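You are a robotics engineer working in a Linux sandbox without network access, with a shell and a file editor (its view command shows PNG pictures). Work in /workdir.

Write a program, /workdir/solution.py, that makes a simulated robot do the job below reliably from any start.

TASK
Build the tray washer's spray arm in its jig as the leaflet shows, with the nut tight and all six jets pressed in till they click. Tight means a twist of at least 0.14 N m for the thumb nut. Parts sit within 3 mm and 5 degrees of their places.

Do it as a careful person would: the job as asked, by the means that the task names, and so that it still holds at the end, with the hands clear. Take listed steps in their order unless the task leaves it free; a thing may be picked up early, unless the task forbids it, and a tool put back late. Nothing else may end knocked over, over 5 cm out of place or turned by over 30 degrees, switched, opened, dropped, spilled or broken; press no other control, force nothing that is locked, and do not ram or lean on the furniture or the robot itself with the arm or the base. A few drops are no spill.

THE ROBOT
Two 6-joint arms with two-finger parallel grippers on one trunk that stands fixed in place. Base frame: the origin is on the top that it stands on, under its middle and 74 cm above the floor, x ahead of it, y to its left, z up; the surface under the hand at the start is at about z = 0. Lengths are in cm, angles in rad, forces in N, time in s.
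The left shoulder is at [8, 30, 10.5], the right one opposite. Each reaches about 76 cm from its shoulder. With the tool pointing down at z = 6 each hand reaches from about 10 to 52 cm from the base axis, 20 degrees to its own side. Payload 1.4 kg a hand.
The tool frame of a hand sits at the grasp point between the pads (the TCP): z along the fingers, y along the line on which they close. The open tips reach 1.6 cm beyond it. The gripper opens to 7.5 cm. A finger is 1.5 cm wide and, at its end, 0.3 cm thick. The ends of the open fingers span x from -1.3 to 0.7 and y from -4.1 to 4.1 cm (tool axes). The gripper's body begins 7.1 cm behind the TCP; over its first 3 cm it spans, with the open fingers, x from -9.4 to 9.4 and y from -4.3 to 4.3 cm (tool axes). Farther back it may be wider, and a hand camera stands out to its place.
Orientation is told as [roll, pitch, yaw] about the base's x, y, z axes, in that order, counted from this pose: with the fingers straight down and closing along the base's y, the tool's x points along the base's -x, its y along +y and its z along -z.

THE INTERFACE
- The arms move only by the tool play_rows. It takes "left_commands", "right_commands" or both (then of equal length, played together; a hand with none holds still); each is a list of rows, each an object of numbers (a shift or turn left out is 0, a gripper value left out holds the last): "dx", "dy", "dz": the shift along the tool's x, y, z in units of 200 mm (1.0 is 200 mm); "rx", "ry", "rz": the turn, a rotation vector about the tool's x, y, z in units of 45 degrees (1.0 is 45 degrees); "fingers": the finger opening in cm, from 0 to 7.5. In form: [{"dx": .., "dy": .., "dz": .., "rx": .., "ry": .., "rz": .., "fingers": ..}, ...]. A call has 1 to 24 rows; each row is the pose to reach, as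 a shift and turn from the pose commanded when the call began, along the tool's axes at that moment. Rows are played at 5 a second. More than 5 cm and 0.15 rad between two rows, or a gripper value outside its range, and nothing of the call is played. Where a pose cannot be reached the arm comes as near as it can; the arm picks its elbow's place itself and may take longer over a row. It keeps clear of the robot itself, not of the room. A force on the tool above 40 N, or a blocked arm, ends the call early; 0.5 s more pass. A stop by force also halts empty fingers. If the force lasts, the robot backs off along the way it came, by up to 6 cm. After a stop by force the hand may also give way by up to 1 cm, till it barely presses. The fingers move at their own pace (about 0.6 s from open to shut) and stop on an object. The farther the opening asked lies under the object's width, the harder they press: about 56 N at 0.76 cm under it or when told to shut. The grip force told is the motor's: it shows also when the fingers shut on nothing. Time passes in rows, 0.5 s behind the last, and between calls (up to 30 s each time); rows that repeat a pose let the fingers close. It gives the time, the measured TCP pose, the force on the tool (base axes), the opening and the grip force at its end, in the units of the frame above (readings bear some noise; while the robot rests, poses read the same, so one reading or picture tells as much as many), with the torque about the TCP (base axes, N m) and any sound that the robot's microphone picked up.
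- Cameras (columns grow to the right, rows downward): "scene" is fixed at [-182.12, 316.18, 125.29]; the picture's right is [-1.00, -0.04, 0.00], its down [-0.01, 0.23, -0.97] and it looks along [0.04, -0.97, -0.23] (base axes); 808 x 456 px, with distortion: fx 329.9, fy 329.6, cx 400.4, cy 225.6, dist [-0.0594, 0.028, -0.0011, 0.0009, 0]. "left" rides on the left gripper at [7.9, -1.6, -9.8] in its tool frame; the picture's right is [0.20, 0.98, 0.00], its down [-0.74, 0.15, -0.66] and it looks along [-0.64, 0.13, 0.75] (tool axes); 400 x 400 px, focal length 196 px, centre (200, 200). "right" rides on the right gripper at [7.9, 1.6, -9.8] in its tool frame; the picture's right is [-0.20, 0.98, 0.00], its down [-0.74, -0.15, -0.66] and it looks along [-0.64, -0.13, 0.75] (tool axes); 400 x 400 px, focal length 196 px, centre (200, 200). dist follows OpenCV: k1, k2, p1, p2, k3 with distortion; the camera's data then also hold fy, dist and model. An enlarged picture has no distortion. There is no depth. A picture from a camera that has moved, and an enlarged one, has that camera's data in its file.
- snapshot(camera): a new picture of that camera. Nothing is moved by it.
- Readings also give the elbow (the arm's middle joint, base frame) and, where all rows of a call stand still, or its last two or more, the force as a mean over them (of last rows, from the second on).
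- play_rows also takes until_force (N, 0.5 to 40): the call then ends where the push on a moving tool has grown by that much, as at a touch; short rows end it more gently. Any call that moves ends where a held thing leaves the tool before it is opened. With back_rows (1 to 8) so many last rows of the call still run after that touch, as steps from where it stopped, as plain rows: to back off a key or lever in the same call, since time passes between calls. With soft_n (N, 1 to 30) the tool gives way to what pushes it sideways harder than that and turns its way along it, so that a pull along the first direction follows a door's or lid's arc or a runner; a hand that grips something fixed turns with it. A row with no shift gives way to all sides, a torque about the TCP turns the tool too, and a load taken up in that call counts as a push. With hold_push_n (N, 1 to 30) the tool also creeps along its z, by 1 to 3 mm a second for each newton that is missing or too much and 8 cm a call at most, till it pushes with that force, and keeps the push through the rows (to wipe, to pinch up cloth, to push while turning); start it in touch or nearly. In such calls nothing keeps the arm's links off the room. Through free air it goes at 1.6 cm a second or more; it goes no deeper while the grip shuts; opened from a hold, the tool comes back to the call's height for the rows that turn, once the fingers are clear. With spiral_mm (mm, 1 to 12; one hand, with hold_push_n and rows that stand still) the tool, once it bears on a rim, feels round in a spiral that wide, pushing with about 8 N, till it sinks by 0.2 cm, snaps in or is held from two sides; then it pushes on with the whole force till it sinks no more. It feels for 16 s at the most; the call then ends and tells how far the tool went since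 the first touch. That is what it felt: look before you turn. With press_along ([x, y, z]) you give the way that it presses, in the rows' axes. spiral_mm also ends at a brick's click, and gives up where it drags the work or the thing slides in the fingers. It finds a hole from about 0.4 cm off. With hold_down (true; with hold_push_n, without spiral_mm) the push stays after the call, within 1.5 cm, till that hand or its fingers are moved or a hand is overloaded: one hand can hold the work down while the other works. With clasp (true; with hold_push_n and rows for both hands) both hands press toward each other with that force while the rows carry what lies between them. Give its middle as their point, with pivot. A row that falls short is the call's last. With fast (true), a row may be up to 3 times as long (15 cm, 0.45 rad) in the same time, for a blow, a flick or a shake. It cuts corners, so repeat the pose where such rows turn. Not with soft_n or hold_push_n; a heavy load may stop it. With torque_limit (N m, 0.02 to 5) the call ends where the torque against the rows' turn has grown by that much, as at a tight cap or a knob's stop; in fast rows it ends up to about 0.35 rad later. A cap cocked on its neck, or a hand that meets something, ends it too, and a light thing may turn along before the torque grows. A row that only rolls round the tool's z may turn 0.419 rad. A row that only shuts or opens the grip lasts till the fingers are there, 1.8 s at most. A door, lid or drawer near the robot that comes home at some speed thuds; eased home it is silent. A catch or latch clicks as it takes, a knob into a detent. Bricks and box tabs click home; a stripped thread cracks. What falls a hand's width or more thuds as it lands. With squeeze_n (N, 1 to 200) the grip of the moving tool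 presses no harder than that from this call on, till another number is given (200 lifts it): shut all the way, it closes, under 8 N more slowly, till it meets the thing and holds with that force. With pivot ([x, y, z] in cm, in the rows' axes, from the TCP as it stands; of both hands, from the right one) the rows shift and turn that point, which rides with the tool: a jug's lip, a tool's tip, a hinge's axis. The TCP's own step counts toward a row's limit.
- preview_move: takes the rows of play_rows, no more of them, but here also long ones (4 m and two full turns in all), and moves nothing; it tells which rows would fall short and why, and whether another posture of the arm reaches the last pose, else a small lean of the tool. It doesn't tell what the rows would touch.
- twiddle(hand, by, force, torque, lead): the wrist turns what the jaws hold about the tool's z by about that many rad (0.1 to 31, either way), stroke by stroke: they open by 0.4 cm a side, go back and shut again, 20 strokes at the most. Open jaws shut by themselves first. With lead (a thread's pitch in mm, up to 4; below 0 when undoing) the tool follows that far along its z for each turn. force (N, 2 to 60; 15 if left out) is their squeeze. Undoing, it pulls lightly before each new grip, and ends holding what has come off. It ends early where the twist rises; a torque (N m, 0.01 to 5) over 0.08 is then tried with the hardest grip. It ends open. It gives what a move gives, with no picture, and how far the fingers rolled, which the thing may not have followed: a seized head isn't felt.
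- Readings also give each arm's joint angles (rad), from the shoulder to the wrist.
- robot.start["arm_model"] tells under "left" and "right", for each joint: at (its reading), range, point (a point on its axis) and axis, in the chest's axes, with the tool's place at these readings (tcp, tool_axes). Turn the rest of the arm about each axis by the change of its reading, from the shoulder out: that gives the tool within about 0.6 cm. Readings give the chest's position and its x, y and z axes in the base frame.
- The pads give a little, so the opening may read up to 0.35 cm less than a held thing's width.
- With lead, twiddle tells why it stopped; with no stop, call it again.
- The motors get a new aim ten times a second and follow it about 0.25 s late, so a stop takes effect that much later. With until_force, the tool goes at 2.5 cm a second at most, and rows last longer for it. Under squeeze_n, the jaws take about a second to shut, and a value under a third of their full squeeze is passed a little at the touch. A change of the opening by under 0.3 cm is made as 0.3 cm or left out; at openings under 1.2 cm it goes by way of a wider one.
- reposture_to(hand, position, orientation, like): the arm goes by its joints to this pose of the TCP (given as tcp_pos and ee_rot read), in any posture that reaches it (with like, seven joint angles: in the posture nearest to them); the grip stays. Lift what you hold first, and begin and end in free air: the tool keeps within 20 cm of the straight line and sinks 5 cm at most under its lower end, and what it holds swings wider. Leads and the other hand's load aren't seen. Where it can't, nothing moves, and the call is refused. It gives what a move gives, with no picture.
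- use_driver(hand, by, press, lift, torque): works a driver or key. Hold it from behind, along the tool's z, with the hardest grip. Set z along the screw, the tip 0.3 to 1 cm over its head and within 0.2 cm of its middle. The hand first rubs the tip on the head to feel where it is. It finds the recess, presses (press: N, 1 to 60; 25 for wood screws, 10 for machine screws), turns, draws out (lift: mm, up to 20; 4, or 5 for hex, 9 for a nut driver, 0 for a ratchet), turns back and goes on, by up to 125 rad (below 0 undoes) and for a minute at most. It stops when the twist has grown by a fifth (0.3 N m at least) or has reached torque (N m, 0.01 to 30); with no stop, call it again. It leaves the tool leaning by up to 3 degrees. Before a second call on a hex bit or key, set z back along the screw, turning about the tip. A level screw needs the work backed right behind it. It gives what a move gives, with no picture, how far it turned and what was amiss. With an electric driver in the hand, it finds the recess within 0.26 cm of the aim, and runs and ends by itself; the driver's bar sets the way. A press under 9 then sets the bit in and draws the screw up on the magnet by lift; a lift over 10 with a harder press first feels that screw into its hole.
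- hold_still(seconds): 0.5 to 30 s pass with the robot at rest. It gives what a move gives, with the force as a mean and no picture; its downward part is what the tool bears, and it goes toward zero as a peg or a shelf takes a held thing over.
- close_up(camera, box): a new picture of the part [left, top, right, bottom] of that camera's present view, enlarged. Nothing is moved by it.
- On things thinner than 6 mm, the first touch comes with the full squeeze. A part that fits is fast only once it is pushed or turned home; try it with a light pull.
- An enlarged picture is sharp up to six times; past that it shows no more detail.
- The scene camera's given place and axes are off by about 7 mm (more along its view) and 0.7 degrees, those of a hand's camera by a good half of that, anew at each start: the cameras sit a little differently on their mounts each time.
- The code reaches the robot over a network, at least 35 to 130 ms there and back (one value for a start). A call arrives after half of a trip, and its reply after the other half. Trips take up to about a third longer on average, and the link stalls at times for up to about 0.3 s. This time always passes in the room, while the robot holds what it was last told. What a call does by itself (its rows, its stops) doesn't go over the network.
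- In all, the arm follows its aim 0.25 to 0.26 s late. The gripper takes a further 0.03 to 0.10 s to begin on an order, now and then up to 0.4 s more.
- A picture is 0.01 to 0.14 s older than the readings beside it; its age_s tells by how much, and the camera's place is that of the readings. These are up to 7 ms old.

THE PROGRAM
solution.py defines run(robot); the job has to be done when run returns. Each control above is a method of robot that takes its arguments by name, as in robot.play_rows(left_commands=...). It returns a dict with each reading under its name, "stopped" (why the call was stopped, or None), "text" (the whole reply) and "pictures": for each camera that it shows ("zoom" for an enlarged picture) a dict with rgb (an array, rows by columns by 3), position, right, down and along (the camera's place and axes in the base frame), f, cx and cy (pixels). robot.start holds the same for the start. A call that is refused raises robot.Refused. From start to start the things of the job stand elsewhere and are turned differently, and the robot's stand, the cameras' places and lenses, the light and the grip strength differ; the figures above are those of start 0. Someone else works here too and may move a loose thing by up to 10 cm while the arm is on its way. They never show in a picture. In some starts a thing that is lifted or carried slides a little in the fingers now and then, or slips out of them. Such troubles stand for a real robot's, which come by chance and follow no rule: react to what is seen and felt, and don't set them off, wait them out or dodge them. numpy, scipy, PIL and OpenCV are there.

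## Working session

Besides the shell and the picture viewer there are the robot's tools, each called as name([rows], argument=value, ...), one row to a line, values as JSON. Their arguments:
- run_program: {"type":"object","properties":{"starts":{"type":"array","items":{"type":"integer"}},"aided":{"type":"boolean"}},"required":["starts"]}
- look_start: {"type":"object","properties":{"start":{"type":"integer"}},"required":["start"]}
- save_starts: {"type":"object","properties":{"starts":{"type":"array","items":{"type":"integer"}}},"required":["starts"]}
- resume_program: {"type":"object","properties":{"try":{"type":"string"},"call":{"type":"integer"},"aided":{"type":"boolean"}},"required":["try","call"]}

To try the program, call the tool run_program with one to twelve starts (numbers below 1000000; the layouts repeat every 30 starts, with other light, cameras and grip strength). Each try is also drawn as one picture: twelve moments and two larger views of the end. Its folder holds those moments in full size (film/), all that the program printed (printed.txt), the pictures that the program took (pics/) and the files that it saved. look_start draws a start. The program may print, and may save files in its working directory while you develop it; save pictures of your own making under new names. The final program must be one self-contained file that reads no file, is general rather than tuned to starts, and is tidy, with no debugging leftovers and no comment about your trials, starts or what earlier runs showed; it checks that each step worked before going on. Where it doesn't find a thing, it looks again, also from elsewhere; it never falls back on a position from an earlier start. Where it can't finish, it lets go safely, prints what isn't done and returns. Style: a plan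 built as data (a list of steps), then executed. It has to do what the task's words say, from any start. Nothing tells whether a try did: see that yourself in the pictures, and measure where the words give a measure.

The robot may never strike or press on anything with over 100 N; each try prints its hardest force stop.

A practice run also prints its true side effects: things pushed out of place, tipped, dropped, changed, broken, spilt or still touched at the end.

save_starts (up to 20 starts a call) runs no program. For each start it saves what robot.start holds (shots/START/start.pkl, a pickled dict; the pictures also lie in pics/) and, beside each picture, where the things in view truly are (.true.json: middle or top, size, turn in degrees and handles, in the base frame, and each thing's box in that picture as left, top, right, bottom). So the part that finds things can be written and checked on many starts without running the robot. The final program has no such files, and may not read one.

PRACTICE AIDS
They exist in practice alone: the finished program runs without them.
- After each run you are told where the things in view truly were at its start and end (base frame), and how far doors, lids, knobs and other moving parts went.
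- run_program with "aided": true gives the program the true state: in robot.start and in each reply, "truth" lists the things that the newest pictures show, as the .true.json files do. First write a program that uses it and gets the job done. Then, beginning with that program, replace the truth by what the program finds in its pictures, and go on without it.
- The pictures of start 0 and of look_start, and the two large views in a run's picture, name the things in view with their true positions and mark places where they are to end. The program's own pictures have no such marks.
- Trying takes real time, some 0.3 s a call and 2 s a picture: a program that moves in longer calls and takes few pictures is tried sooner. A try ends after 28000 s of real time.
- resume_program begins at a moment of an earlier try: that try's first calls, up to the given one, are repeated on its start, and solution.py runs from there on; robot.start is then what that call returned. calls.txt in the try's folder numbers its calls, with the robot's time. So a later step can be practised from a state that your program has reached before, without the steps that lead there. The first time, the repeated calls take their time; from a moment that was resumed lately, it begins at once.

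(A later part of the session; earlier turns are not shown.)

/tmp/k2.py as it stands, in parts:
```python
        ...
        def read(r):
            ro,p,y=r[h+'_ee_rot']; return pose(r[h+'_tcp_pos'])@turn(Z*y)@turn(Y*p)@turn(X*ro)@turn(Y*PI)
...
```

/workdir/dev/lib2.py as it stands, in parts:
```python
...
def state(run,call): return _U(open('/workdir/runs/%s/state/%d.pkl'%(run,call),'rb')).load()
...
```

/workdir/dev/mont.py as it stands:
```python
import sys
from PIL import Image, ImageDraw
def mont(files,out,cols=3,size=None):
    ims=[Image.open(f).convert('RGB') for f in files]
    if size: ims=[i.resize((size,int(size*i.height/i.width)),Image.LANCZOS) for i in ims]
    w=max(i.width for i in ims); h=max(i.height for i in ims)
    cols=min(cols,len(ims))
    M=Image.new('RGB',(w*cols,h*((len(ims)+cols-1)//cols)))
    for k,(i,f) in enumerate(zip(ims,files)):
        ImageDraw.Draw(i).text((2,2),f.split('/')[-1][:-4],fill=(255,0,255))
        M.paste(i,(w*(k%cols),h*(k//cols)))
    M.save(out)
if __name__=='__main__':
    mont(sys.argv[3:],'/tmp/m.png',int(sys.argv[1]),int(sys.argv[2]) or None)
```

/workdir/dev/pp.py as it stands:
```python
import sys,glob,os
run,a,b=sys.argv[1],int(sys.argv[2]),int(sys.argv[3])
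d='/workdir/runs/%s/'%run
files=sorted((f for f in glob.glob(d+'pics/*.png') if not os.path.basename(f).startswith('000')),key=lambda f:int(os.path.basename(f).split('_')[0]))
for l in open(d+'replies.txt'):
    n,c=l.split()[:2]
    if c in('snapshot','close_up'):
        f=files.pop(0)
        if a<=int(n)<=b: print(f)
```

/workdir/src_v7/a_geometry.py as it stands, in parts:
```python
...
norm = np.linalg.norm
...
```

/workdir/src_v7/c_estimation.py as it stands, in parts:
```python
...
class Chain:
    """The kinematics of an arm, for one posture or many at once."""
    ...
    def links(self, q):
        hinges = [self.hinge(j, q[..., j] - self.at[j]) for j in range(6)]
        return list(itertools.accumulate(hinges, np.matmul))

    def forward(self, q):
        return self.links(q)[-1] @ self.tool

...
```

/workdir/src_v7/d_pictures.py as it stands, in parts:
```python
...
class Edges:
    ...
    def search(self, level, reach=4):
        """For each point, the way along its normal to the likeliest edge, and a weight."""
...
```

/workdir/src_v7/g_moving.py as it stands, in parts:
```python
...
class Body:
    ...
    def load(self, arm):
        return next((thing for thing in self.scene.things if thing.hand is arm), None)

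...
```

```bash
cd /workdir && for n in 659 660 663 666 667 670 672 673 674 676 677 678 679 680 682; do grep -E "^$n " runs/039_start24/replies.txt | sed -E 's/clock.*right_tcp_pos/ /; s/right_ft_torque.*right_joint/joint/; s/right_elbow[^|]*//; s/chest position[^|]*//; s/chest axes[^|]*//' | cut -c1-420; done; sed -n '/^class Chain/,/^class Belief/p' src/c_estimation.py; python - <<'E'
import pickle,glob
s=pickle.load(open(sorted(glob.glob('/workdir/shots/*/start.pkl'))[0],'rb'))
print([j['range'] for j in s['arm_model']['right']['joints']] if 'joints' in s['arm_model']['right'] else s['arm_model']['right'])
E
```

```text
659 close_up {'camera': 'right', 'box': [161, 155, 233, 227]} 5.55 times; it has an f, cx and cy of its own
660 play_rows {'right_commands': 2}  : [25.42, 15.56, 10.1] | right_ee_rot: [-0.147, 0.843, 2.885] | right_force: [-0.5, 3.3, 0.9] | joint angles: [1.484, 0.857, 0.0, 1.058, 1.199, 2.423, -1.48] | | right joints allow a turn about the tool's z of: [0.175, -0.524] | | 
663 play_rows {'right_commands': 2}  : [25.42, 15.52, 10.0] | right_ee_rot: [-0.152, 0.846, 2.881] | right_force: [-0.7, -0.5, 0.5] | joint angles: [1.485, 0.852, 0.0, 1.073, 1.183, 2.428, -1.48] | | right joints allow a turn about the tool's z of: [0.175, -0.524] | | 
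666 play_rows {'right_commands': 2}  : [25.38, 15.52, 9.95] | right_ee_rot: [-0.152, 0.85, 2.881] | right_force: [0.0, -2.8, 3.2] | joint angles: [1.485, 0.855, 0.0, 1.073, 1.185, 2.431, -1.478] | | right joints allow a turn about the tool's z of: [0.175, -0.524] | | 
667 play_rows {'right_commands': 2}  : [25.28, 15.56, 9.74] | right_ee_rot: [-0.148, 0.839, 2.887] | right_force: [-0.9, 3.0, 5.4] | joint angles: [1.487, 0.853, 0.0, 1.079, 1.18, 2.419, -1.48] | | right joints allow a turn about the tool's z of: [0.175, -0.524] | | 
670 play_rows {'right_commands': 2}  : [25.08, 15.57, 9.38] | right_ee_rot: [-0.152, 0.831, 2.888] | right_force: [-0.9, 4.0, 11.6] | joint angles: [1.489, 0.85, 0.0, 1.094, 1.162, 2.412, -1.484] | | right joints allow a turn about the tool's z of: [0.0, -0.524] | | 
672 play_rows {'right_commands': 2}  : [25.14, 15.58, 9.15] | right_ee_rot: [-0.157, 0.825, 2.883] | right_force: [-0.5, 1.6, 15.5] | joint angles: [1.487, 0.848, 0.0, 1.105, 1.148, 2.409, -1.482] | | right joints allow a turn about the tool's z of: [0.0, -0.524] | | 
673 play_rows {'right_commands': 2}  : [25.11, 15.57, 9.15] | right_ee_rot: [-0.155, 0.827, 2.885] | right_force: [0.2, -0.5, 14.2] | joint angles: [1.489, 0.848, 0.0, 1.105, 1.15, 2.409, -1.482] | | right hand out of reach, approached as far as the arm can: row 1 (row 1: the arm would meet the other arm; short by 1.2 cm and 0.035 rad) | right joints allow a turn about the tool's z of: [0.0, -0.524] | | 
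674 play_rows {'right_commands': 2}  : [25.11, 15.57, 9.15] | right_ee_rot: [-0.155, 0.827, 2.885] | right_force: [-0.1, 0.0, 15.8] | joint angles: [1.489, 0.848, 0.0, 1.105, 1.15, 2.409, -1.482] | | right hand out of reach, approached as far as the arm can: row 1 (row 1: the arm would meet the other arm; short by 1.2 cm and 0.035 rad) | right joints allow a turn about the tool's z of: [0.0, -0.524] | | 
676 play_rows {'right_commands': 2}  : [25.11, 15.57, 9.15] | right_ee_rot: [-0.155, 0.827, 2.885] | right_force: [0.1, -1.3, 15.0] | joint angles: [1.489, 0.848, 0.0, 1.105, 1.15, 2.409, -1.482] | | right hand out of reach, approached as far as the arm can: row 1 (row 1: the arm would meet the other arm; short by 1.1 cm and 0.035 rad) | right joints allow a turn about the tool's z of: [0.0, -0.524] | | 
677 play_rows {'right_commands': 8}  : [24.92, 15.46, 11.07] | right_ee_rot: [-0.185, 0.888, 2.875] | right_force: [-0.2, 0.3, -3.6] | joint angles: [1.503, 0.82, 0.0, 1.115, 1.155, 2.473, -1.485] | | right joints allow a turn about the tool's z of: [0.175, -0.524] | | 
678 play_rows {'right_commands': 2}  : [24.42, 15.58, 13.75] | right_ee_rot: [-0.26, 0.943, 2.838] | right_force: [-1.0, 1.9, -1.3] | joint angles: [1.522, 0.775, 0.0, 1.131, 1.147, 2.536, -1.496] | | right joints allow a turn about the tool's z of: [0.349, -0.524] | | 
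679 play_rows {'right_commands': 3}  : [23.74, 15.67, 15.93] | right_ee_rot: [-0.323, 1.0, 2.81] | right_force: [-1.2, 3.6, -2.3] | joint angles: [1.545, 0.737, 0.0, 1.15, 1.131, 2.599, -1.513] | | right joints allow a turn about the tool's z of: [0.349, -0.524] | | 
680 play_rows {'right_commands': 3}  : [22.88, 15.83, 17.84] | right_ee_rot: [-0.398, 1.051, 2.77] | right_force: [-0.5, 1.6, -3.2] | joint angles: [1.569, 0.709, 0.0, 1.168, 1.112, 2.658, -1.527] | | right joints allow a turn about the tool's z of: [0.524, -0.349] | | 
682 play_rows {'right_commands': 2}  : [21.52, 15.35, 20.25] | right_ee_rot: [-0.457, 1.141, 2.754] | right_force: [-2.3, 5.7, -3.4] | joint angles: [1.604, 0.646, 0.0, 1.239, 1.072, 2.751, -1.571] | | right joints allow a turn about the tool's z of: [0.698, -0.349] | | 
class Chain:
    """The kinematics of an arm, for one posture or many at once."""

    USED = [0, 1, 3, 4, 5, 6]
    STIFFNESS = np.array([8000, 8000, 8000, 1000, 1000, 1000])      # of the motors, in N cm / rad

    def __init__(self, model, chest):
        self.at, self.range, point, axis = (np.array(model[key], float)[self.USED]
                                            for key in ("at", "range", "point", "axis"))
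        self.point, self.axis = carry(chest, point), unit(axis) @ chest[:3, :3].T
        self.tool = chest @ pose(model["tcp"], squared(np.array(model["tool_axes"]).T))
        self.wrist = self.point[5] + self.axis[5] * (self.axis[5] @ (self.point[4] - self.point[5]))
        self.wrist_in_tool = inv(self.tool) @ np.r_[self.wrist, 1]

    def hinge(self, joint, angles):
        T = np.zeros(np.shape(angles) + (4, 4))
        T[..., :3, :3] = rotations(self.axis[joint], angles)
        T[..., :3, 3] = self.point[joint] - T[..., :3, :3] @ self.point[joint]
        T[..., 3, 3] = 1
        return T

    def links(self, q):
        hinges = [self.hinge(j, q[..., j] - self.at[j]) for j in range(6)]
        return list(itertools.accumulate(hinges, np.matmul))

    def forward(self, q):
        return self.links(q)[-1] @ self.tool

    def inverse(self, T):
        """The joint angles with the elbow up; nan where the arm is too short."""
        point, axis, across = self.point, self.axis, self.axis[1]
        x0, z0 = self.tool[:3, 0], self.tool[:3, 2]
        wrist = (T @ self.wrist_in_tool)[..., :3]
        base = angle_about(axis[0], self.wrist - point[0], wrist - point[0])
        T = self.hinge(0, -base) @ T
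        x, z, wrist = T[..., :3, 0], T[..., :3, 2], (T @ self.wrist_in_tool)[..., :3]
        sign = np.sign(across @ np.cross(axis[4], z0))
        side = np.arcsin(np.clip(sign * z @ across, -1, 1)) - np.arcsin(sign * z0 @ across)
        pitch = angle_about(across, rotations(axis[4], side) @ z0, z)
        reach = wrist + rotations(across, pitch) @ (point[3] - self.wrist) - point[1]
        upper, lower = point[2] - point[1], point[3] - point[2]
        cosine = (np.sum(reach ** 2, -1) - upper @ upper - lower @ lower) / (
            2 * norm(upper) * norm(lower))
        elbow = np.arccos(np.where(abs(cosine) < 1, cosine, np.nan))
        elbow = elbow - angle_about(across, upper, lower)
        shoulder = angle_about(across, upper + rotations(across, elbow) @ lower, reach)
        back = rotations(axis[4], -side) @ rotations(across, -pitch)
        roll = angle_about(axis[5], x0, (back @ x[..., None])[..., 0])
        return self.at + np.stack([base, shoulder, elbow, pitch - shoulder - elbow, side, roll], -1)

    def lead(self, q, force):
        """How far the motors' aims must lead the joints for the pads to push with a force."""
        tools = self.forward(q[..., None, :] + 1e-4 * np.eye(7, 6, -1))
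        work = (tools @ np.r_[PAD, 1])[..., :3] @ force
        return (work[..., 1:] - work[..., :1]) / 1e-4 / self.STIFFNESS

    def room(self, q):
        """How far the joints are from their nearest limit."""
        room = np.minimum(q - self.range[:, 0], self.range[:, 1] - q)
        room[..., 2] -= 0.35
        return np.nan_to_num(room.min(-1), nan=-1.0)


class Estimate:
    """A pose, or six joint errors, with a block in the belief's covariance."""

    def __init__(self, belief, value, spread):
        self.belief, self.value = belief, value
        self.index = len(belief.covariance) + np.arange(6)
        belief.covariance = np.pad(belief.covariance, (0, 6))
        belief.estimates.append(self)
        self.loosen(spread)

    def correct(self, step):
        self.value = self.value + step if self.value.ndim == 1 else self.value @ nudge(step)

    def loosen(self, spread, axes=np.eye(3)):
        """Adds doubt: standard deviations along and about these axes."""
        root = np.kron(np.eye(2), axes) * spread
        self.belief.covariance[np.ix_(self.index, self.index)] += root @ root.T

    def fade(self, kept):
        """Keeps only a part of each error."""
        self.belief.covariance[self.index] *= np.reshape(kept, (-1, 1))
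        self.belief.covariance[:, self.index] *= kept


class Belief:
{'at': [0.00681, 0.45152, 0.0, 1.25838, 1.44862, 1.56573, 0.00646], 'range': [[-2.58309, 3.01942], [-1.53589, 2.05949], [0.0, 0.0], [0.03491, 3.05433], [-1.53589, 1.53589], [0.03491, 3.10669], [-2.05949, 2.05949]], 'point': [[6.0, -30.0, -4.09], [8.0, -29.98, 0.0], [8.0, -29.98, 0.0], [19.52, -29.91, 23.76], [44.62, -29.74, 26.3], [48.44, -29.71, 18.83], [44.43, -29.72, 15.37]], 'axis': [[0.0, 0.0, 1.0], [-0.0067, 1.0, 0.0], [0.0, 0.0, 0.0], [-0.0067, 1.0, 0.0], [-0.0067, 1.0, 0.0], [-0.9998, -0.0067, 0.0171], [-0.0172, 0.005, -0.9998]], 'slides': [False, False, False, False, False, False, False], 'tcp': [39.8, -29.66, 2.35], 'tool_axes': [[-0.9999, -0.0002, 0.0172], [-0.0002, 1.0, 0.005], [-0.0172, 0.005, -0.9998]]}
```

```bash
cd /workdir && for d in runs/03[5789]_start*; do grep -oE "^[0-9]+ |hand out of reach[^|]*" $d/replies.txt | grep -B1 "out of reach" | grep -v "^--" | paste - - | sed -E "s/^/$(basename $d) /; s/hand out of reach, approached as far as the arm can://"; done > /tmp/oor.txt; wc -l /tmp/oor.txt; sed -E 's/[0-9.]+//g; s/^_start *//' /tmp/oor.txt | sort | uniq -c | sort -rn | head -20; cut -d' ' -f1 /tmp/oor.txt | uniq -c | tr '\n' ' '; grep -v 039_start24 /tmp/oor.txt | cut -c1-190 | head -50
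```

```text
582 /tmp/oor.txt
    281 	 row  (row : the arm would meet the other arm; short by  cm and  rad) 
    217 	 row  (row : the arm would meet the robot's body; short by  cm and  rad) 
     50 	 row  (row : joint  at its end ( is at the shoulder); short by  cm and  rad) 
     27 	 row  (row : joint ,  at its end ( is at the shoulder); short by  cm and  rad) 
      7 	 row  (row : the arm can't take that pose from this posture; short by  cm and  rad) 
      1 035_start11      24 035_start3       4 035_start32       4 035_start38       1 035_start9       3 037_start3      12 037_start33     128 037_start40       5 038_start46      16 038_start49       6 038_start60       6 038_start61      15 038_start65     357 039_start24 035_start11 206 	 row 1 (row 1: the arm would meet the robot's body; short by 0.4 cm and 0.0 rad) 
035_start3 107 	 row 1 (row 1: the arm would meet the robot's body; short by 0.4 cm and 0.0 rad) 
035_start3 108 	 row 1 (row 1: the arm would meet the robot's body; short by 0.4 cm and 0.0 rad) 
035_start3 109 	 row 1 (row 1: the arm would meet the robot's body; short by 0.4 cm and 0.0 rad) 
035_start3 111 	 row 1 (row 1: the arm would meet the robot's body; short by 1.0 cm and 0.0 rad) 
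035_start3 112 	 row 1 (row 1: the arm would meet the robot's body; short by 1.0 cm and 0.0 rad) 
035_start3 113 	 row 1 (row 1: the arm would meet the robot's body; short by 1.0 cm and 0.0 rad) 
035_start3 114 	 row 1 (row 1: the arm would meet the robot's body; short by 1.0 cm and 0.0 rad) 
035_start3 116 	 row 1 (row 1: the arm would meet the robot's body; short by 1.0 cm and 0.017 rad) 
035_start3 117 	 row 1 (row 1: the arm would meet the robot's body; short by 1.0 cm and 0.017 rad) 
035_start3 132 	 row 1 (row 1: the arm would meet the robot's body; short by 1.2 cm and 0.035 rad) 
035_start3 133 	 row 1 (row 1: the arm would meet the robot's body; short by 1.0 cm and 0.035 rad) 
035_start3 134 	 row 1 (row 1: the arm would meet the robot's body; short by 1.1 cm and 0.035 rad) 
035_start3 135 	 row 1 (row 1: the arm would meet the robot's body; short by 1.0 cm and 0.035 rad) 
035_start3 136 	 row 1 (row 1: the arm would meet the robot's body; short by 1.0 cm and 0.035 rad) 
035_start3 137 	 row 1 (row 1: the arm would meet the robot's body; short by 1.2 cm and 0.017 rad) 
035_start3 138 	 row 1 (row 1: the arm would meet the robot's body; short by 1.1 cm and 0.017 rad) 
035_start3 139 	 row 1 (row 1: the arm would meet the robot's body; short by 1.0 cm and 0.017 rad) 
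035_start3 140 	 row 1 (row 1: the arm would meet the robot's body; short by 1.1 cm and 0.017 rad) 
035_start3 142 	 row 1 (row 1: the arm would meet the robot's body; short by 1.2 cm and 0.017 rad) 
035_start3 143 	 row 1 (row 1: the arm would meet the robot's body; short by 1.3 cm and 0.017 rad) 
035_start3 144 	 row 1 (row 1: the arm would meet the robot's body; short by 1.2 cm and 0.017 rad) 
035_start3 145 	 row 1 (row 1: the arm would meet the robot's body; short by 1.0 cm and 0.017 rad) 
035_start3 147 	 row 1 (row 1: the arm would meet the robot's body; short by 1.1 cm and 0.017 rad) 
035_start3 148 	 row 1 (row 1: the arm would meet the robot's body; short by 1.1 cm and 0.017 rad) 
035_start32 560 	 row 1 (row 1: the arm would meet the robot's body; short by 0.9 cm and 0.017 rad) 
035_start32 561 	 row 1 (row 1: the arm would meet the robot's body; short by 0.9 cm and 0.017 rad) 
035_start32 583 	 row 5 (row 5: the arm can't take that pose from this posture; short by 1.5 cm and 0.07 rad) 
035_start32 584 	 row 20 (row 20: joint 4 at its end (1 is at the shoulder); short by 0.9 cm and 0.052 rad) 
035_start38 350 	 row 1 (row 1: joint 4 at its end (1 is at the shoulder); short by 1.3 cm and 0.017 rad) 
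035_start38 352 	 row 2 (row 2: joint 4 at its end (1 is at the shoulder); short by 1.0 cm and 0.017 rad) 
035_start38 353 	 row 1 (row 1: joint 4 at its end (1 is at the shoulder); short by 0.5 cm and 0.0 rad) 
035_start38 367 	 row 1 (row 1: joint 4 at its end (1 is at the shoulder); short by 0.9 cm and 0.052 rad) 
035_start9 129 	 row 1 (row 1: joint 4, 6 at its end (1 is at the shoulder); short by 0.9 cm and 0.0 rad) 
037_start3 242 	 row 9 (row 9: the arm can't take that pose from this posture; short by 0.3 cm and 0.017 rad) 
037_start3 243 	 row 18 (row 18: the arm would meet the robot's body; short by 2.0 cm and 0.07 rad) 
037_start3 244 	 row 1 (row 1: the arm would meet the robot's body; short by 3.2 cm and 0.105 rad) 
037_start33 104 	 row 10 (row 10: the arm would meet the robot's body; short by 1.2 cm and 0.035 rad) 
037_start33 108 	 row 1 (row 1: the arm would meet the robot's body; short by 0.4 cm and 0.0 rad) 
037_start33 109 	 row 1 (row 1: the arm would meet the robot's body; short by 1.4 cm and 0.0 rad) 
037_start33 110 	 row 1 (row 1: the arm would meet the robot's body; short by 1.3 cm and 0.0 rad) 
037_start33 111 	 row 1 (row 1: the arm would meet the robot's body; short by 1.3 cm and 0.0 rad) 
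037_start33 113 	 row 1 (row 1: the arm would meet the robot's body; short by 1.4 cm and 0.0 rad) 
037_start33 114 	 row 1 (row 1: the arm would meet the robot's body; short by 1.4 cm and 0.0 rad) 
037_start33 115 	 row 1 (row 1: the arm would meet the robot's body; short by 1.3 cm and 0.0 rad) 
037_start33 116 	 row 1 (row 1: the arm would meet the robot's body; short by 1.5 cm and 0.0 rad) 
037_start33 118 	 row 1 (row 1: the arm would meet the robot's body; short by 1.3 cm and 0.0 rad) 
037_start33 119 	 row 1 (row 1: the arm would meet the robot's body; short by 1.4 cm and 0.0 rad) 
037_start33 442 	 row 2 (row 2: the arm can't take that pose from this posture; short by 2.0 cm and 0.07 rad) 
037_start40 2066 	 row 1 (row 1: the arm would meet the robot's body; short by 0.5 cm and 0.017 rad) 
```

```bash
cd /workdir && cat > /tmp/t5.py <<'E'
exec(open('/workdir/dev/lib2.py').read())
for d in sorted(glob.glob('/workdir/runs/03[5789]_start*')):
    run=os.path.basename(d); last=-99; B=None
    for l in open(d+'/replies.txt'):
        m=re.search(r'(left|right) hand out of reach[^|]*\(row \d+: (.*?); short by ([\d.]+)',l) or re.search(r'\((left|right) hand\): the arm was blocked \((arm near[^)]*)\)()',l)
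        if not m: continue
        n=int(l.split()[0]); h=m.group(1)
        if n-last>60:
            B=B or state(run,0); A={a.name:a for a in B.arms}; a=A[h]
            q=np.array(eval(re.search(h+r'_joint angles: (\[.*?\])',l).group(1)))[Chain.USED]
            L=a.chain.links(q); T=a.chain.forward(q)
            w=(L[3]@np.r_[a.chain.wrist,1])[:3]; b=(L[2]@np.r_[a.chain.point[3],1])[:3]
            print(run[:3]+run[9:],n,h[0],m.group(2)[-18:],m.group(3),'tcp',np.round(T[:3,3]).astype(int),'wrist',np.round(w).astype(int),'bend',np.round(b).astype(int),'q',np.round(q,1))
        last=n
E
python /tmp/t5.py | sed 's/  */ /g'
```

```text
03511 206 l t the robot's body 0.4 tcp [18 23 6] wrist [10 13 18] bend [11 11 25] q [ 1.3 -0.2 2.5 1.2 2. -0.9]
0353 107 l t the robot's body 0.4 tcp [ 11 -21 8] wrist [ 20 -15 21] bend [ 20 -14 28] q [1.3 0.8 1. 1.1 1.1 1.8]
03532 560 r t the robot's body 0.9 tcp [ 7 16 8] wrist [19 10 19] bend [19 10 26] q [1.3 0.6 1.4 1. 1. 1.7]
03538 350 l s at the shoulder) 1.3 tcp [45 -2 5] wrist [42 -4 22] bend [42 -3 29] q [ 0.8 1. 0.7 1.4 1.5 -1.6]
0359 129 r s at the shoulder) 0.9 tcp [32 20 11] wrist [37 10 24] bend [36 9 32] q [0.9 1.1 0.4 1.4 1.2 2. ]
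0373 242 l from this posture 0.3 tcp [15 17 59] wrist [ 6 31 55] bend [ 6 37 51] q [ 1.5 -0.8 1.5 0.3 2.2 0.3]
03733 104 r t the robot's body 1.2 tcp [ 14 -21 8] wrist [ 22 -27 22] bend [ 25 -27 29] q [ 0.2 -0.3 2.4 1.3 1.3 0.7]
03733 442 l from this posture 2.0 tcp [13 14 57] wrist [ 6 30 56] bend [ 8 36 54] q [ 1.9 -0.7 1.3 0.8 2. -1.3]
03740 2066 l t the robot's body 0.5 tcp [ 26 -17 8] wrist [ 12 -17 18] bend [ 12 -17 25] q [ 1.4 0.9 1.1 1.1 2.3 -1.8]
03740 2217 l t the robot's body 0.3 tcp [ 27 -17 8] wrist [ 12 -17 17] bend [ 12 -17 25] q [ 1.4 0.9 1.1 1.1 2.3 -1.8]
03740 2913 l t the robot's body 0.6 tcp [ 26 -17 8] wrist [ 12 -17 18] bend [ 12 -16 25] q [ 1.4 0.8 1.1 1.1 2.2 -1.8]
03740 3027 l t the robot's body 1.3 tcp [ 26 -17 8] wrist [ 13 -17 18] bend [ 12 -17 25] q [ 1.4 0.9 1.1 1.1 2.2 -1.8]
03740 3281 l meet the other arm 0.3 tcp [ 26 -17 9] wrist [ 11 -18 16] bend [ 11 -17 23] q [ 1.5 0.9 1.1 1.1 2.5 -1.8]
03740 3537 l t the robot's body 1.1 tcp [ 26 -17 9] wrist [ 12 -17 19] bend [ 12 -16 26] q [ 1.4 0.8 1.1 1.1 2.2 -1.8]
03846 423 l s at the shoulder) 2.2 tcp [18 46 24] wrist [19 44 41] bend [17 42 48] q [-0.8 -0.3 1.6 1.5 1.7 0. ]
03846 593 l from this posture 1.9 tcp [ 2 13 62] wrist [ 6 29 58] bend [ 3 35 54] q [ 1.1 -0.7 1.3 0.4 0.7 -0.8]
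03849 523 l r the robot's body tcp [ 7 16 8] wrist [16 8 20] bend [17 6 27] q [1.1 0.1 2.1 1.4 1.3 0.2]
03860 497 l t the robot's body 0.4 tcp [8 8 4] wrist [10 14 20] bend [ 9 18 26] q [ 1.3 -0.6 2.7 0.4 1.3 -0.2]
03861 839 l s at the shoulder) 0.8 tcp [39 20 3] wrist [40 19 20] bend [41 18 27] q [0.3 0.4 1.7 1.2 1.9 2. ]
03865 882 r t the robot's body 0.4 tcp [8 2 6] wrist [16 -2 21] bend [16 -3 28] q [1.2 0.1 2. 1. 1.3 1.8]
03924 179 r t the robot's body 0.3 tcp [ 4 -13 3] wrist [ 8 -16 20] bend [ 8 -16 27] q [ 1.5 -0.5 2.6 1. 1.6 1.9]
03924 636 r meet the other arm 3.1 tcp [25 16 15] wrist [ 9 18 23] bend [ 9 17 30] q [ 1.5 0.9 0.9 1.3 2.5 -1.4]
```

```bash
cd /workdir && cat > /tmp/t6.py <<'E'
exec(open('/workdir/dev/lib2.py').read())
rows=[]
for d in sorted(glob.glob('/workdir/runs/03[5789]_start*')):
    run=os.path.basename(d); B=state(run,0); A={a.name:a for a in B.arms}; Q={h:[] for h in A}
    for l in open(d+'/replies.txt'):
        m=re.search(r"play_rows \{'(left|right)_commands",l)
        if not m or '_tcp_pos' not in l: continue
        h=m.group(1); q=np.array(eval(re.search(h+r'_joint angles: (\[.*?\])',l).group(1)))[Chain.USED]
        Q[h].append(np.r_[q,2 if 'meet the other arm' in l else 1 if "meet the robot's body" in l else 0,int(l.split()[0])])
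    for h,a in A.items():
        if not Q[h]: continue
        q=np.array(Q[h]); L=a.chain.links(q[:,:6]); T=a.chain.forward(q[:,:6])
        w=(L[3]@np.r_[a.chain.wrist,1])[:,:3]; b=(L[2]@np.r_[a.chain.point[3],1])[:,:3]; e=(L[1]@np.r_[a.chain.point[2],1])[:,:3]
        other=A['left' if h=='right' else 'right'].foot[:2,3]
        line=np.linspace(e,b,20); pole=norm(line[...,:2],axis=-1).min(0)
        for k in range(len(q)): rows.append((run,h,q[k,7],q[k,6],norm(w[k,:2]-other),w[k,2],pole[k],norm(w[k,:2]),norm(w[k,:2]-a.foot[:2,3]),norm(T[k,:2,3]),*q[k,:6]))
pickle.dump(rows,open('/tmp/rows.pkl','wb'))
R=np.array([r[2:] for r in rows]); names=np.array([r[0] for r in rows])
np.set_printoptions(precision=1)
for name,col,edges in (('wrist-other',2,[0,11,12,13,14,15,16,17,18,20,22]),('forearm-pole',4,[0,6,7,8,9,10,11,12,14]),('wrist-pole',5,[0,10,12,14,16,18,20]),('wrist-own',6,[0,12,13,14,15,16,17,18,20]),('tcp-pole',7,[0,8,9,10,11,12,14])):
    print(name,[(e,*[int(((R[:,col]>=e)&(R[:,col]<f)&(R[:,1]==c)).sum()) for c in(0,1,2)]) for e,f in zip(edges,edges[1:])])
sel=(R[:,1]>0)&(names=='039_start24')
print(R[sel][::25,:8])
E
python /tmp/t6.py
```

```text
wrist-other [(0, 0, 0, 0), (11, 2, 0, 0), (12, 95, 0, 57), (13, 604, 20, 224), (14, 1122, 50, 0), (15, 1273, 68, 0), (16, 186, 0, 0), (17, 118, 0, 0), (18, 358, 0, 0), (20, 404, 9, 0)]
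forearm-pole [(0, 204, 0, 0), (6, 49, 0, 2), (7, 70, 4, 4), (8, 894, 79, 262), (9, 498, 42, 13), (10, 1779, 13, 0), (11, 860, 0, 0), (12, 1924, 0, 0)]
wrist-pole [(0, 80, 0, 0), (10, 477, 0, 0), (12, 970, 0, 0), (14, 830, 33, 0), (16, 1809, 68, 0), (18, 2794, 29, 120)]
wrist-own [(0, 31, 0, 0), (12, 15, 0, 0), (13, 16, 0, 0), (14, 22, 2, 0), (15, 33, 10, 0), (16, 73, 23, 0), (17, 118, 1, 0), (18, 682, 15, 0)]
tcp-pole [(0, 1, 2, 0), (8, 31, 15, 0), (9, 35, 0, 0), (10, 90, 0, 0), (11, 122, 6, 0), (12, 357, 2, 0)]
[[ 179.     1.    45.9   19.8   18.1   17.6   14.2   13.6]
 [ 756.     2.    13.2   17.7    8.4   19.9   47.5   29.7]
 [ 935.     1.    15.4   17.3    8.1   17.6   45.1   29.2]
 [1115.     1.    15.5   17.3    8.1   17.4   44.9   29. ]
 [1319.     1.    16.    17.2    8.4   17.3   44.6   29.3]
 [1463.     2.    13.2   17.5    8.3   19.8   47.4   29.6]
 [1606.     2.    13.1   17.9    8.5   20.1   47.7   29.9]
 [1662.     2.    13.2   17.7    8.5   20.    47.5   29.8]
 [1731.     2.    13.2   17.6    8.6   20.1   47.6   30.1]
 [1819.     2.    13.2   17.7    8.2   19.7   47.4   29.5]
 [1884.     2.    12.8   17.6    8.3   20.2   47.8   29.8]
 [1943.     2.    12.9   17.6    8.4   20.2   47.9   30.2]
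 [2023.     2.    13.6   17.4    8.5   19.7   47.2   29.8]]
```

```bash
cd /workdir && grep -E "seated|snap'\]|MARK STEP" runs/039_start25/log.txt | cut -c1-110 | tail -28
```

```text
397 # seated [-0.02  0.03  0.21  0.    0.   -0.  ]
406 # seated [-0.04  0.06  0.1  -0.01  0.   -0.  ]
416 # seated [-0.09  0.05  0.27 -0.   -0.    0.01]
430 # seated [-0.12 -0.02  0.2  -0.01  0.   -0.01]
430 MARK STEP 7 push an end stopper in clock 603 real 753 cpu 49
514 # seated [-0.06 -0.   -0.   -0.02 -0.    0.  ]
514 MARK STEP 8 push an end stopper in clock 701 real 880 cpu 55
611 # seated [ 0.28  0.04  0.06 -0.01  0.02 -0.01]
611 MARK STEP 9 press a blue jet in clock 822 real 1029 cpu 66
665 REPLY None ['heard: snap']
669 # seated [-0.02 -0.03  0.22  0.    0.   -0.01]
669 MARK STEP 10 press a blue jet in clock 892 real 1113 cpu 73
761 REPLY None ['heard: snap']
766 # seated [-0.03  0.    0.14 -0.   -0.01 -0.  ]
766 MARK STEP 11 press a blue jet in clock 1009 real 1240 cpu 82
855 REPLY None ['heard: snap']
859 # seated [-0.02 -0.03  0.21  0.   -0.   -0.01]
859 MARK STEP 12 press a blue jet in clock 1116 real 1351 cpu 90
959 # seated [-0.01 -0.02  0.36  0.   -0.01  0.  ]
979 # seated [-0.07  0.    0.32 -0.01 -0.03  0.  ]
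994 # seated [-0.05 -0.04  0.33 -0.   -0.03  0.  ]
994 MARK STEP 13 press a red jet in clock 1268 real 1520 cpu 98
1054 REPLY None ['heard: snap']
1059 # seated [ 0.06  0.03  0.16  0.   -0.01 -0.  ]
1059 MARK STEP 14 press a red jet in clock 1348 real 1615 cpu 102
1144 REPLY None ['heard: snap']
1148 # seated [ 0.01 -0.01  0.06 -0.    0.   -0.  ]
1148 MARK STEP 15 take the hands clear clock 1452 real 1731 cpu 109
```

```bash
cd /workdir && awk '$1>=935 && $1<=994' runs/039_start25/log.txt | grep -E "push|eased|grip|touch|REPLY" | cut -c1-110; grep -E "^(9[3-9][0-9]) " runs/039_start25/replies.txt | grep -iE "heard|sound" | cut -c1-50; python dev/mont.py 4 400 $(python dev/pp.py 039_start25 925 994 | tail -5) $(python dev/pp.py 039_start25 858 859 | tail -1) $(python dev/pp.py 039_start25 765 766 | tail -1) $(python dev/pp.py 039_start25 1020 1040 | head -1)
```

```text
935 #  touch left 0.94 lag 1.13 [ 0.01  0.07  0.01 -0.    0.01 -0.01] [0.5 2.5 1.2]
936 #  touch left 0.93 lag 1.42 [-0.    0.05 -0.   -0.    0.   -0.01] [-0.5 -0.6  3. ]
937 #  touch left 0.90 lag 1.69 [-0.    0.04 -0.   -0.01  0.01  0.  ] [-0.7  0.   2.5]
938 #  touch left 0.87 lag 1.96 [ 0.01  0.03  0.01 -0.    0.01 -0.  ] [-0.8  2.9  3.4]
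939 #  push 5 left 0.73 [-0.03  0.11 -0.03 -0.   -0.    0.  ] [0.6 2.6 5. ] 
940 #  push 7 left 0.42 [-0.06  0.04 -0.06  0.   -0.01  0.  ] [-1.5  8.2  6. ] 
941 #  push 7 left 0.45 [-0.05  0.03 -0.05  0.   -0.    0.  ] [0.  0.4 7.4] 
942 #  push 9 left 0.30 [-0.06  0.04 -0.06 -0.   -0.01 -0.  ] [-0.4 -2.9 10.2] 
943 #  push 11 left 0.19 [-0.07  0.03 -0.07 -0.   -0.01 -0.  ] [ 0.2 -0.2 11.1] 
944 #  push 13 left 0.08 [-0.08  0.05 -0.09 -0.   -0.01 -0.  ] [-0.6  0.8 13.6] 
945 #  push 15 left -0.07 [-0.1   0.05 -0.11 -0.   -0.01 -0.  ] [ 0.3 -1.6 15.3] 
947 # eased 0.62 [ 0.   3.6 -0.7]
948 #  push 5 left 0.37 [-0.15  0.06 -0.17 -0.    0.01 -0.  ] [-1.3 -3.   5.8] 
949 #  push 5 left 0.36 [-0.13  0.04 -0.15 -0.    0.01 -0.  ] [-1.4 -3.9  5.8] 
950 #  push 7 left 0.24 [-0.14  0.06 -0.16 -0.    0.01  0.  ] [-0.8  1.7  6.4] 
951 #  push 9 left 0.15 [-0.16  0.1  -0.18 -0.    0.    0.  ] [-0.2 -2.3 10. ] 
952 #  push 11 left 0.09 [-0.17  0.1  -0.19 -0.    0.    0.  ] [ 0.  -0.1 11.9] 
953 #  push 13 left -0.01 [-0.18  0.12 -0.2  -0.   -0.    0.  ] [-1.1  1.7 12.7] 
955 # eased 0.60 [-0.9  4.2 -0.8]
965 # grip blue jet 1.82 1.97 [-0.03  0.   -0.07 -0.   -0.01  0.  ]
966 #  push 5 left 0.09 [-0.07  0.05 -0.08 -0.01  0.   -0.  ] [ 0.9 -2.8  5.9] 
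967 #  push 5 left 0.06 [-0.06  0.05 -0.07 -0.01  0.   -0.  ] [-1.2 -1.7  5.9] 
968 #  push 7 left 0.02 [-0.06  0.05 -0.07 -0.01  0.   -0.  ] [-0.1 -2.4  7.8] 
969 #  push 9 left -0.07 [-0.07  0.06 -0.08 -0.01  0.   -0.01] [-0.2 -4.4 10. ] 
970 #  push 11 left -0.17 [-0.08  0.05 -0.09 -0.01 -0.   -0.  ] [ 0.4 -1.6 11.9] 
973 # eased 0.34 [-0.8  5.   0.3]
982 # grip blue jet 1.82 1.94 [ 0.05 -0.06  0.04 -0.    0.01  0.  ]
983 #  push 5 left -0.01 [-0.15  0.16 -0.17 -0.01  0.01 -0.01] [-0.4  0.1  4.3] 
984 #  push 5 left -0.01 [-0.15  0.16 -0.16 -0.01  0.01 -0.01] [-0.9 -0.6  5. ] 
985 #  push 7 left -0.09 [-0.17  0.16 -0.19 -0.01  0.   -0.01] [-0.5  5.9  6.4] 
986 #  push 9 left -0.14 [-0.18  0.18 -0.2  -0.01  0.   -0.  ] [ 0.3 -2.2  9.5] 
987 #  push 11 left -0.21 [-0.2   0.19 -0.22 -0.01  0.   -0.  ] [-0.9  0.8 11.8] 
989 # eased 0.31 [ 0.6  1.3 -0.1]
```

View /tmp/m.png

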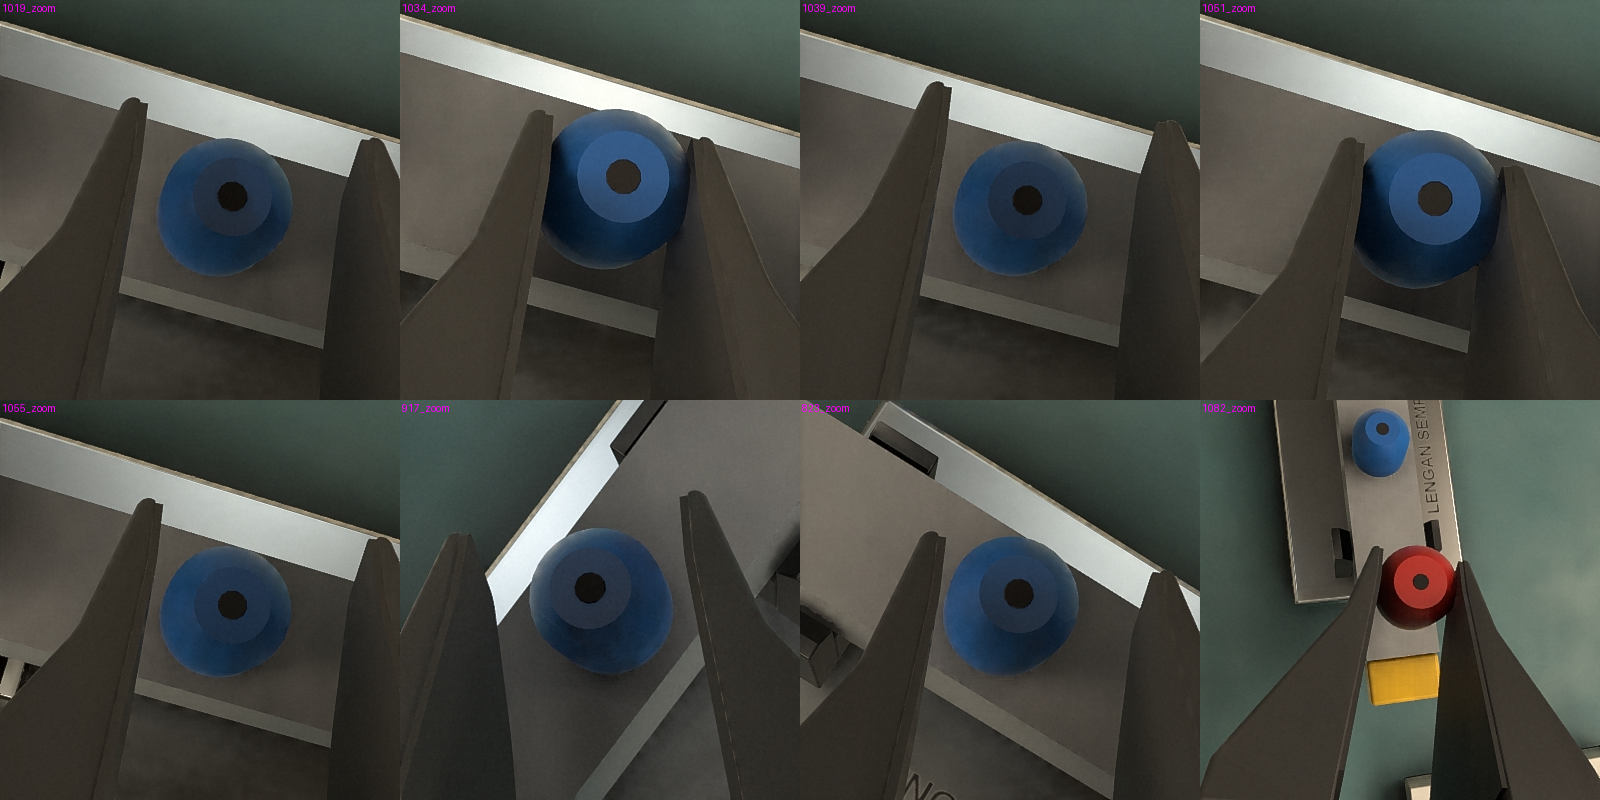

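```bash
cd /workdir && wc -l src/* && cat src/g_moving.py
```

```text
   191 src/a_geometry.py
   150 src/b_models.py
   266 src/c_estimation.py
   254 src/d_pictures.py
   507 src/e_finding.py
   408 src/f_planning.py
   180 src/g_moving.py
   355 src/h_handling.py
   199 src/i_job.py
  2510 total


# ------------------------------------------------------------------------------------------------
# Moving and looking
# ------------------------------------------------------------------------------------------------

class Trouble(Exception):
    """An attempt has failed; the job may go on with another one."""


# Poses of the survey: reach, bearing (inward from the arm's foot), height, lean of the tool.
SURVEY = [(20, -0.3, 15, 0), (20, 0.3, 15, 0), (20, 0.85, 15, 0), (20, 1.35, 15, 0),
          (26, 1.1, 22, -0.4), (26, 0.55, 22, -0.4), (26, 0, 22, -0.4), (26, -0.55, 22, -0.4),
          (26, -1.1, 22, -0.4), (20, -1.4, 15, 0), (20, -0.85, 15, 0)]
PARKED = SURVEY[-1]


class Body:
    """The robot with what it knows: moves the arms and takes pictures."""

    def __init__(self, robot):
        self.robot, self.scene = robot, Scene(robot.start)
        self.planner, self.arms = Planner(self.scene), self.scene.arms
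        self.heard, self.surveys = "", 0

    def call(self, control, **arguments):
        reply = getattr(self.robot, control)(**arguments)
        if "left_tcp_pos" in reply:
            for arm in self.arms:
                arm.note(reply)
                arm.wander(arm.joints)
        self.heard += "".join(line for line in reply["text"].splitlines() if line.startswith("heard"))
        return reply

    def load(self, arm):
        return next((thing for thing in self.scene.things if thing.hand is arm), None)

    def play(self, arm, postures, gap=None, rest=1, start=None, **options):
        """Moves the motors' aim as from a posture, the present one if none is given, through some
        others; gives the reason if the arm was stopped."""
        start = arm.joints if start is None else start
        poses, origin = list(arm.chain.forward(np.array(postures))), arm.chain.forward(start)
        poses += poses[-1:] * rest
        arm.aim = arm.aim + postures[-1] - start
        for first in range(0, len(poses), 22):
            steps = [six(inv(origin) @ T) / np.repeat([20, PI / 4], 3) for T in poses[first:first + 22]]
            rows = [dict(zip(("dx", "dy", "dz", "rx", "ry", "rz"), step.tolist())) for step in steps]
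            if gap is not None:
                rows = [dict(row, fingers=float(np.clip(gap, 0, 7.5))) for row in rows]
            stopped = self.call("play_rows", **{arm.name + "_commands": rows}, **options)["stopped"]
            if stopped:
                arm.aim = arm.joints
                return stopped
            origin = poses[first:first + 22][-1]
        return None

    def bear(self, arm, aim):
        """Sets the motors' aim, which leads the arm while it pushes."""
        return self.play(arm, rows_along(arm.chain, [arm.aim, aim], 2.0), start=arm.aim)

    def ease(self, arm):
        """Takes the push off the tool."""
        for _ in range(3):
            if abs((arm.aim - arm.joints) * Chain.STIFFNESS).max() > 70:
                self.bear(arm, arm.joints)

    def set_fingers(self, arm, gap, **options):
        self.play(arm, [arm.joints], gap, rest=2, **options)

    def step_to(self, arm, target, stride=1.5, **options):
        """One straight move of the tool toward a true pose."""
        here = arm.pose
        way = six(inv(here) @ target)
        count = int(max(norm(way[:3]) / stride, norm(way[3:]) / 0.1)) + 1
        postures = arm.joints_for(np.array([between(here, target, (k + 1) / count)
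                                            for k in range(count)]))
        if arm.chain.room(postures).min() < -0.3:
            raise Trouble("a pose is out of reach")
        play, base = arm.play, arm.joints[0]
        for posture in postures:
            if abs(posture[0] - base - play) > 0.0006:
                play = -np.sign(posture[0] - base - play) * arm.PLAY
            base = posture[0] = posture[0] - play
        return self.play(arm, postures, **options)

    def glide(self, arm, target, within=0.1, rounds=5, **options):
        """Moves the tool straight to a true pose, and makes up for where it falls short."""
        for _ in range(rounds):
            miss = six(inv(arm.pose) @ target)
            if norm(miss[:3]) < within and norm(miss[3:]) < 0.005 + within / 10:
                break
            stopped = self.step_to(arm, target, **options)
            if stopped:
                return stopped
        arm.aim = arm.joints
        return None

    def travel(self, arm, target, gap=None, within=0.4):
        """Takes the tool to a true pose round all that is in the way, the other arm parked."""
        self.park(next(other for other in self.arms if other is not arm))
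        self.swing_to(arm, arm.joints_for(target), gap)
        if self.glide(arm, target, within, rounds=2):
            raise Trouble("the arm has met something")

    def swing_to(self, arm, goal, gap=None):
        if np.isnan(goal).any():
            raise Trouble("a pose is out of reach")
        path = self.planner.route(arm, goal, max(arm.gap, gap or 0), self.load(arm))
        if path is None:
            raise Trouble("there is no free way for the arm")
        if self.play(arm, path, gap):
            raise Trouble("the arm was stopped on its way")

    def survey_posture(self, arm, reach, bearing, height, lean):
        return arm.chain.inverse(shift(*arm.foot[:2, 3], height) @ turn(-Z * arm.side * bearing)
                                 @ shift(reach) @ DOWN @ turn(Y * lean))

    def park(self, arm):
        goal = self.survey_posture(arm, *PARKED)
        if abs(goal - arm.joints).max() > 0.2:
            self.swing_to(arm, goal)

    def snap(self, arm):
        return Picture(arm, self.call("snapshot", camera=arm.name)["pictures"][arm.name])

    def zoom(self, arm, points, border=0.8):
        """An enlarged picture of some points in the base frame, with a border round them."""
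        view = arm.view
        points = carry(inv(arm.pose @ arm.mount.value), points)
        pixels = view.project(points)
        low, high = pixels.min(0), pixels.max(0)
        size = np.clip(max(high - low) + 2 * border * view.f / max(points[:, 2].mean(), 5),
                       view.size / 5.5, view.size)
        corner = np.clip((low + high - size) / 2, 0, view.size - size)
        box = [int(value) for value in (*corner, *(corner.astype(int) + int(size)))]
        return Picture(arm, self.call("close_up", camera=arm.name, box=box)["pictures"]["zoom"])

    def calibrate_camera(self, arm):
        """Finds where a camera truly sits from its view of the fingers at two openings."""
        for gap in (3.0, 7.5):
            self.set_fingers(arm, gap)
            self.set_fingers(arm, gap)
            ends = carry(arm.pose, [(0, side * gap / 2, z) for side in (-1, 1) for z in (TIP, -4)])
            self.scene.measure_fingers(self.zoom(arm, ends, 1.2))

    def first_survey(self):
        """Looks over the whole table with both hands, to learn the arms' errors and find the things."""
        scene, pictures = self.scene, []
        for arm in self.arms:
            for place in SURVEY:
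                goal = self.survey_posture(arm, *place)
                self.play(arm, rows_along(arm.chain, [arm.joints, goal], 4), 7.5)
                if place is SURVEY[0]:
                    self.calibrate_camera(arm)
                pictures.append(self.snap(arm))
        pictures += [arm.view for arm in self.arms]
        calibrate_joints(scene.belief, self.arms, pictures)
        for arm, foot in zip(self.arms, scene.every("foot")):
            foot.value = shift(*arm.stand.value[:2, 3])
        scene.find_large(pictures)
        scene.find_small(pictures, scene.missing())

    def survey(self, enough):
        """Looks over the table again, each time from other places, till enough() has been found."""
        self.surveys += 1
        farther, aside = ((0, 0), (7, 0.25), (-3, -0.25))[self.surveys % 3]
        for arm in self.arms:
            self.park(next(other for other in self.arms if other is not arm))
            pictures = []
            for reach, bearing, height, lean in SURVEY:
                goal = self.survey_posture(arm, reach + farther, bearing + aside, height, lean)
                if np.min(self.scene.clearance(arm, goal[None], 7.5)) > 1.5:
                    self.swing_to(arm, goal, 7.5)
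                    pictures.append(self.snap(arm))
            self.scene.review(pictures)
            for kind in COLOURS:
                if COLOURS[kind] not in HUES and not self.scene.one(kind):
                    self.scene.find_on_tops(pictures, kind)
            if enough():
                return
```

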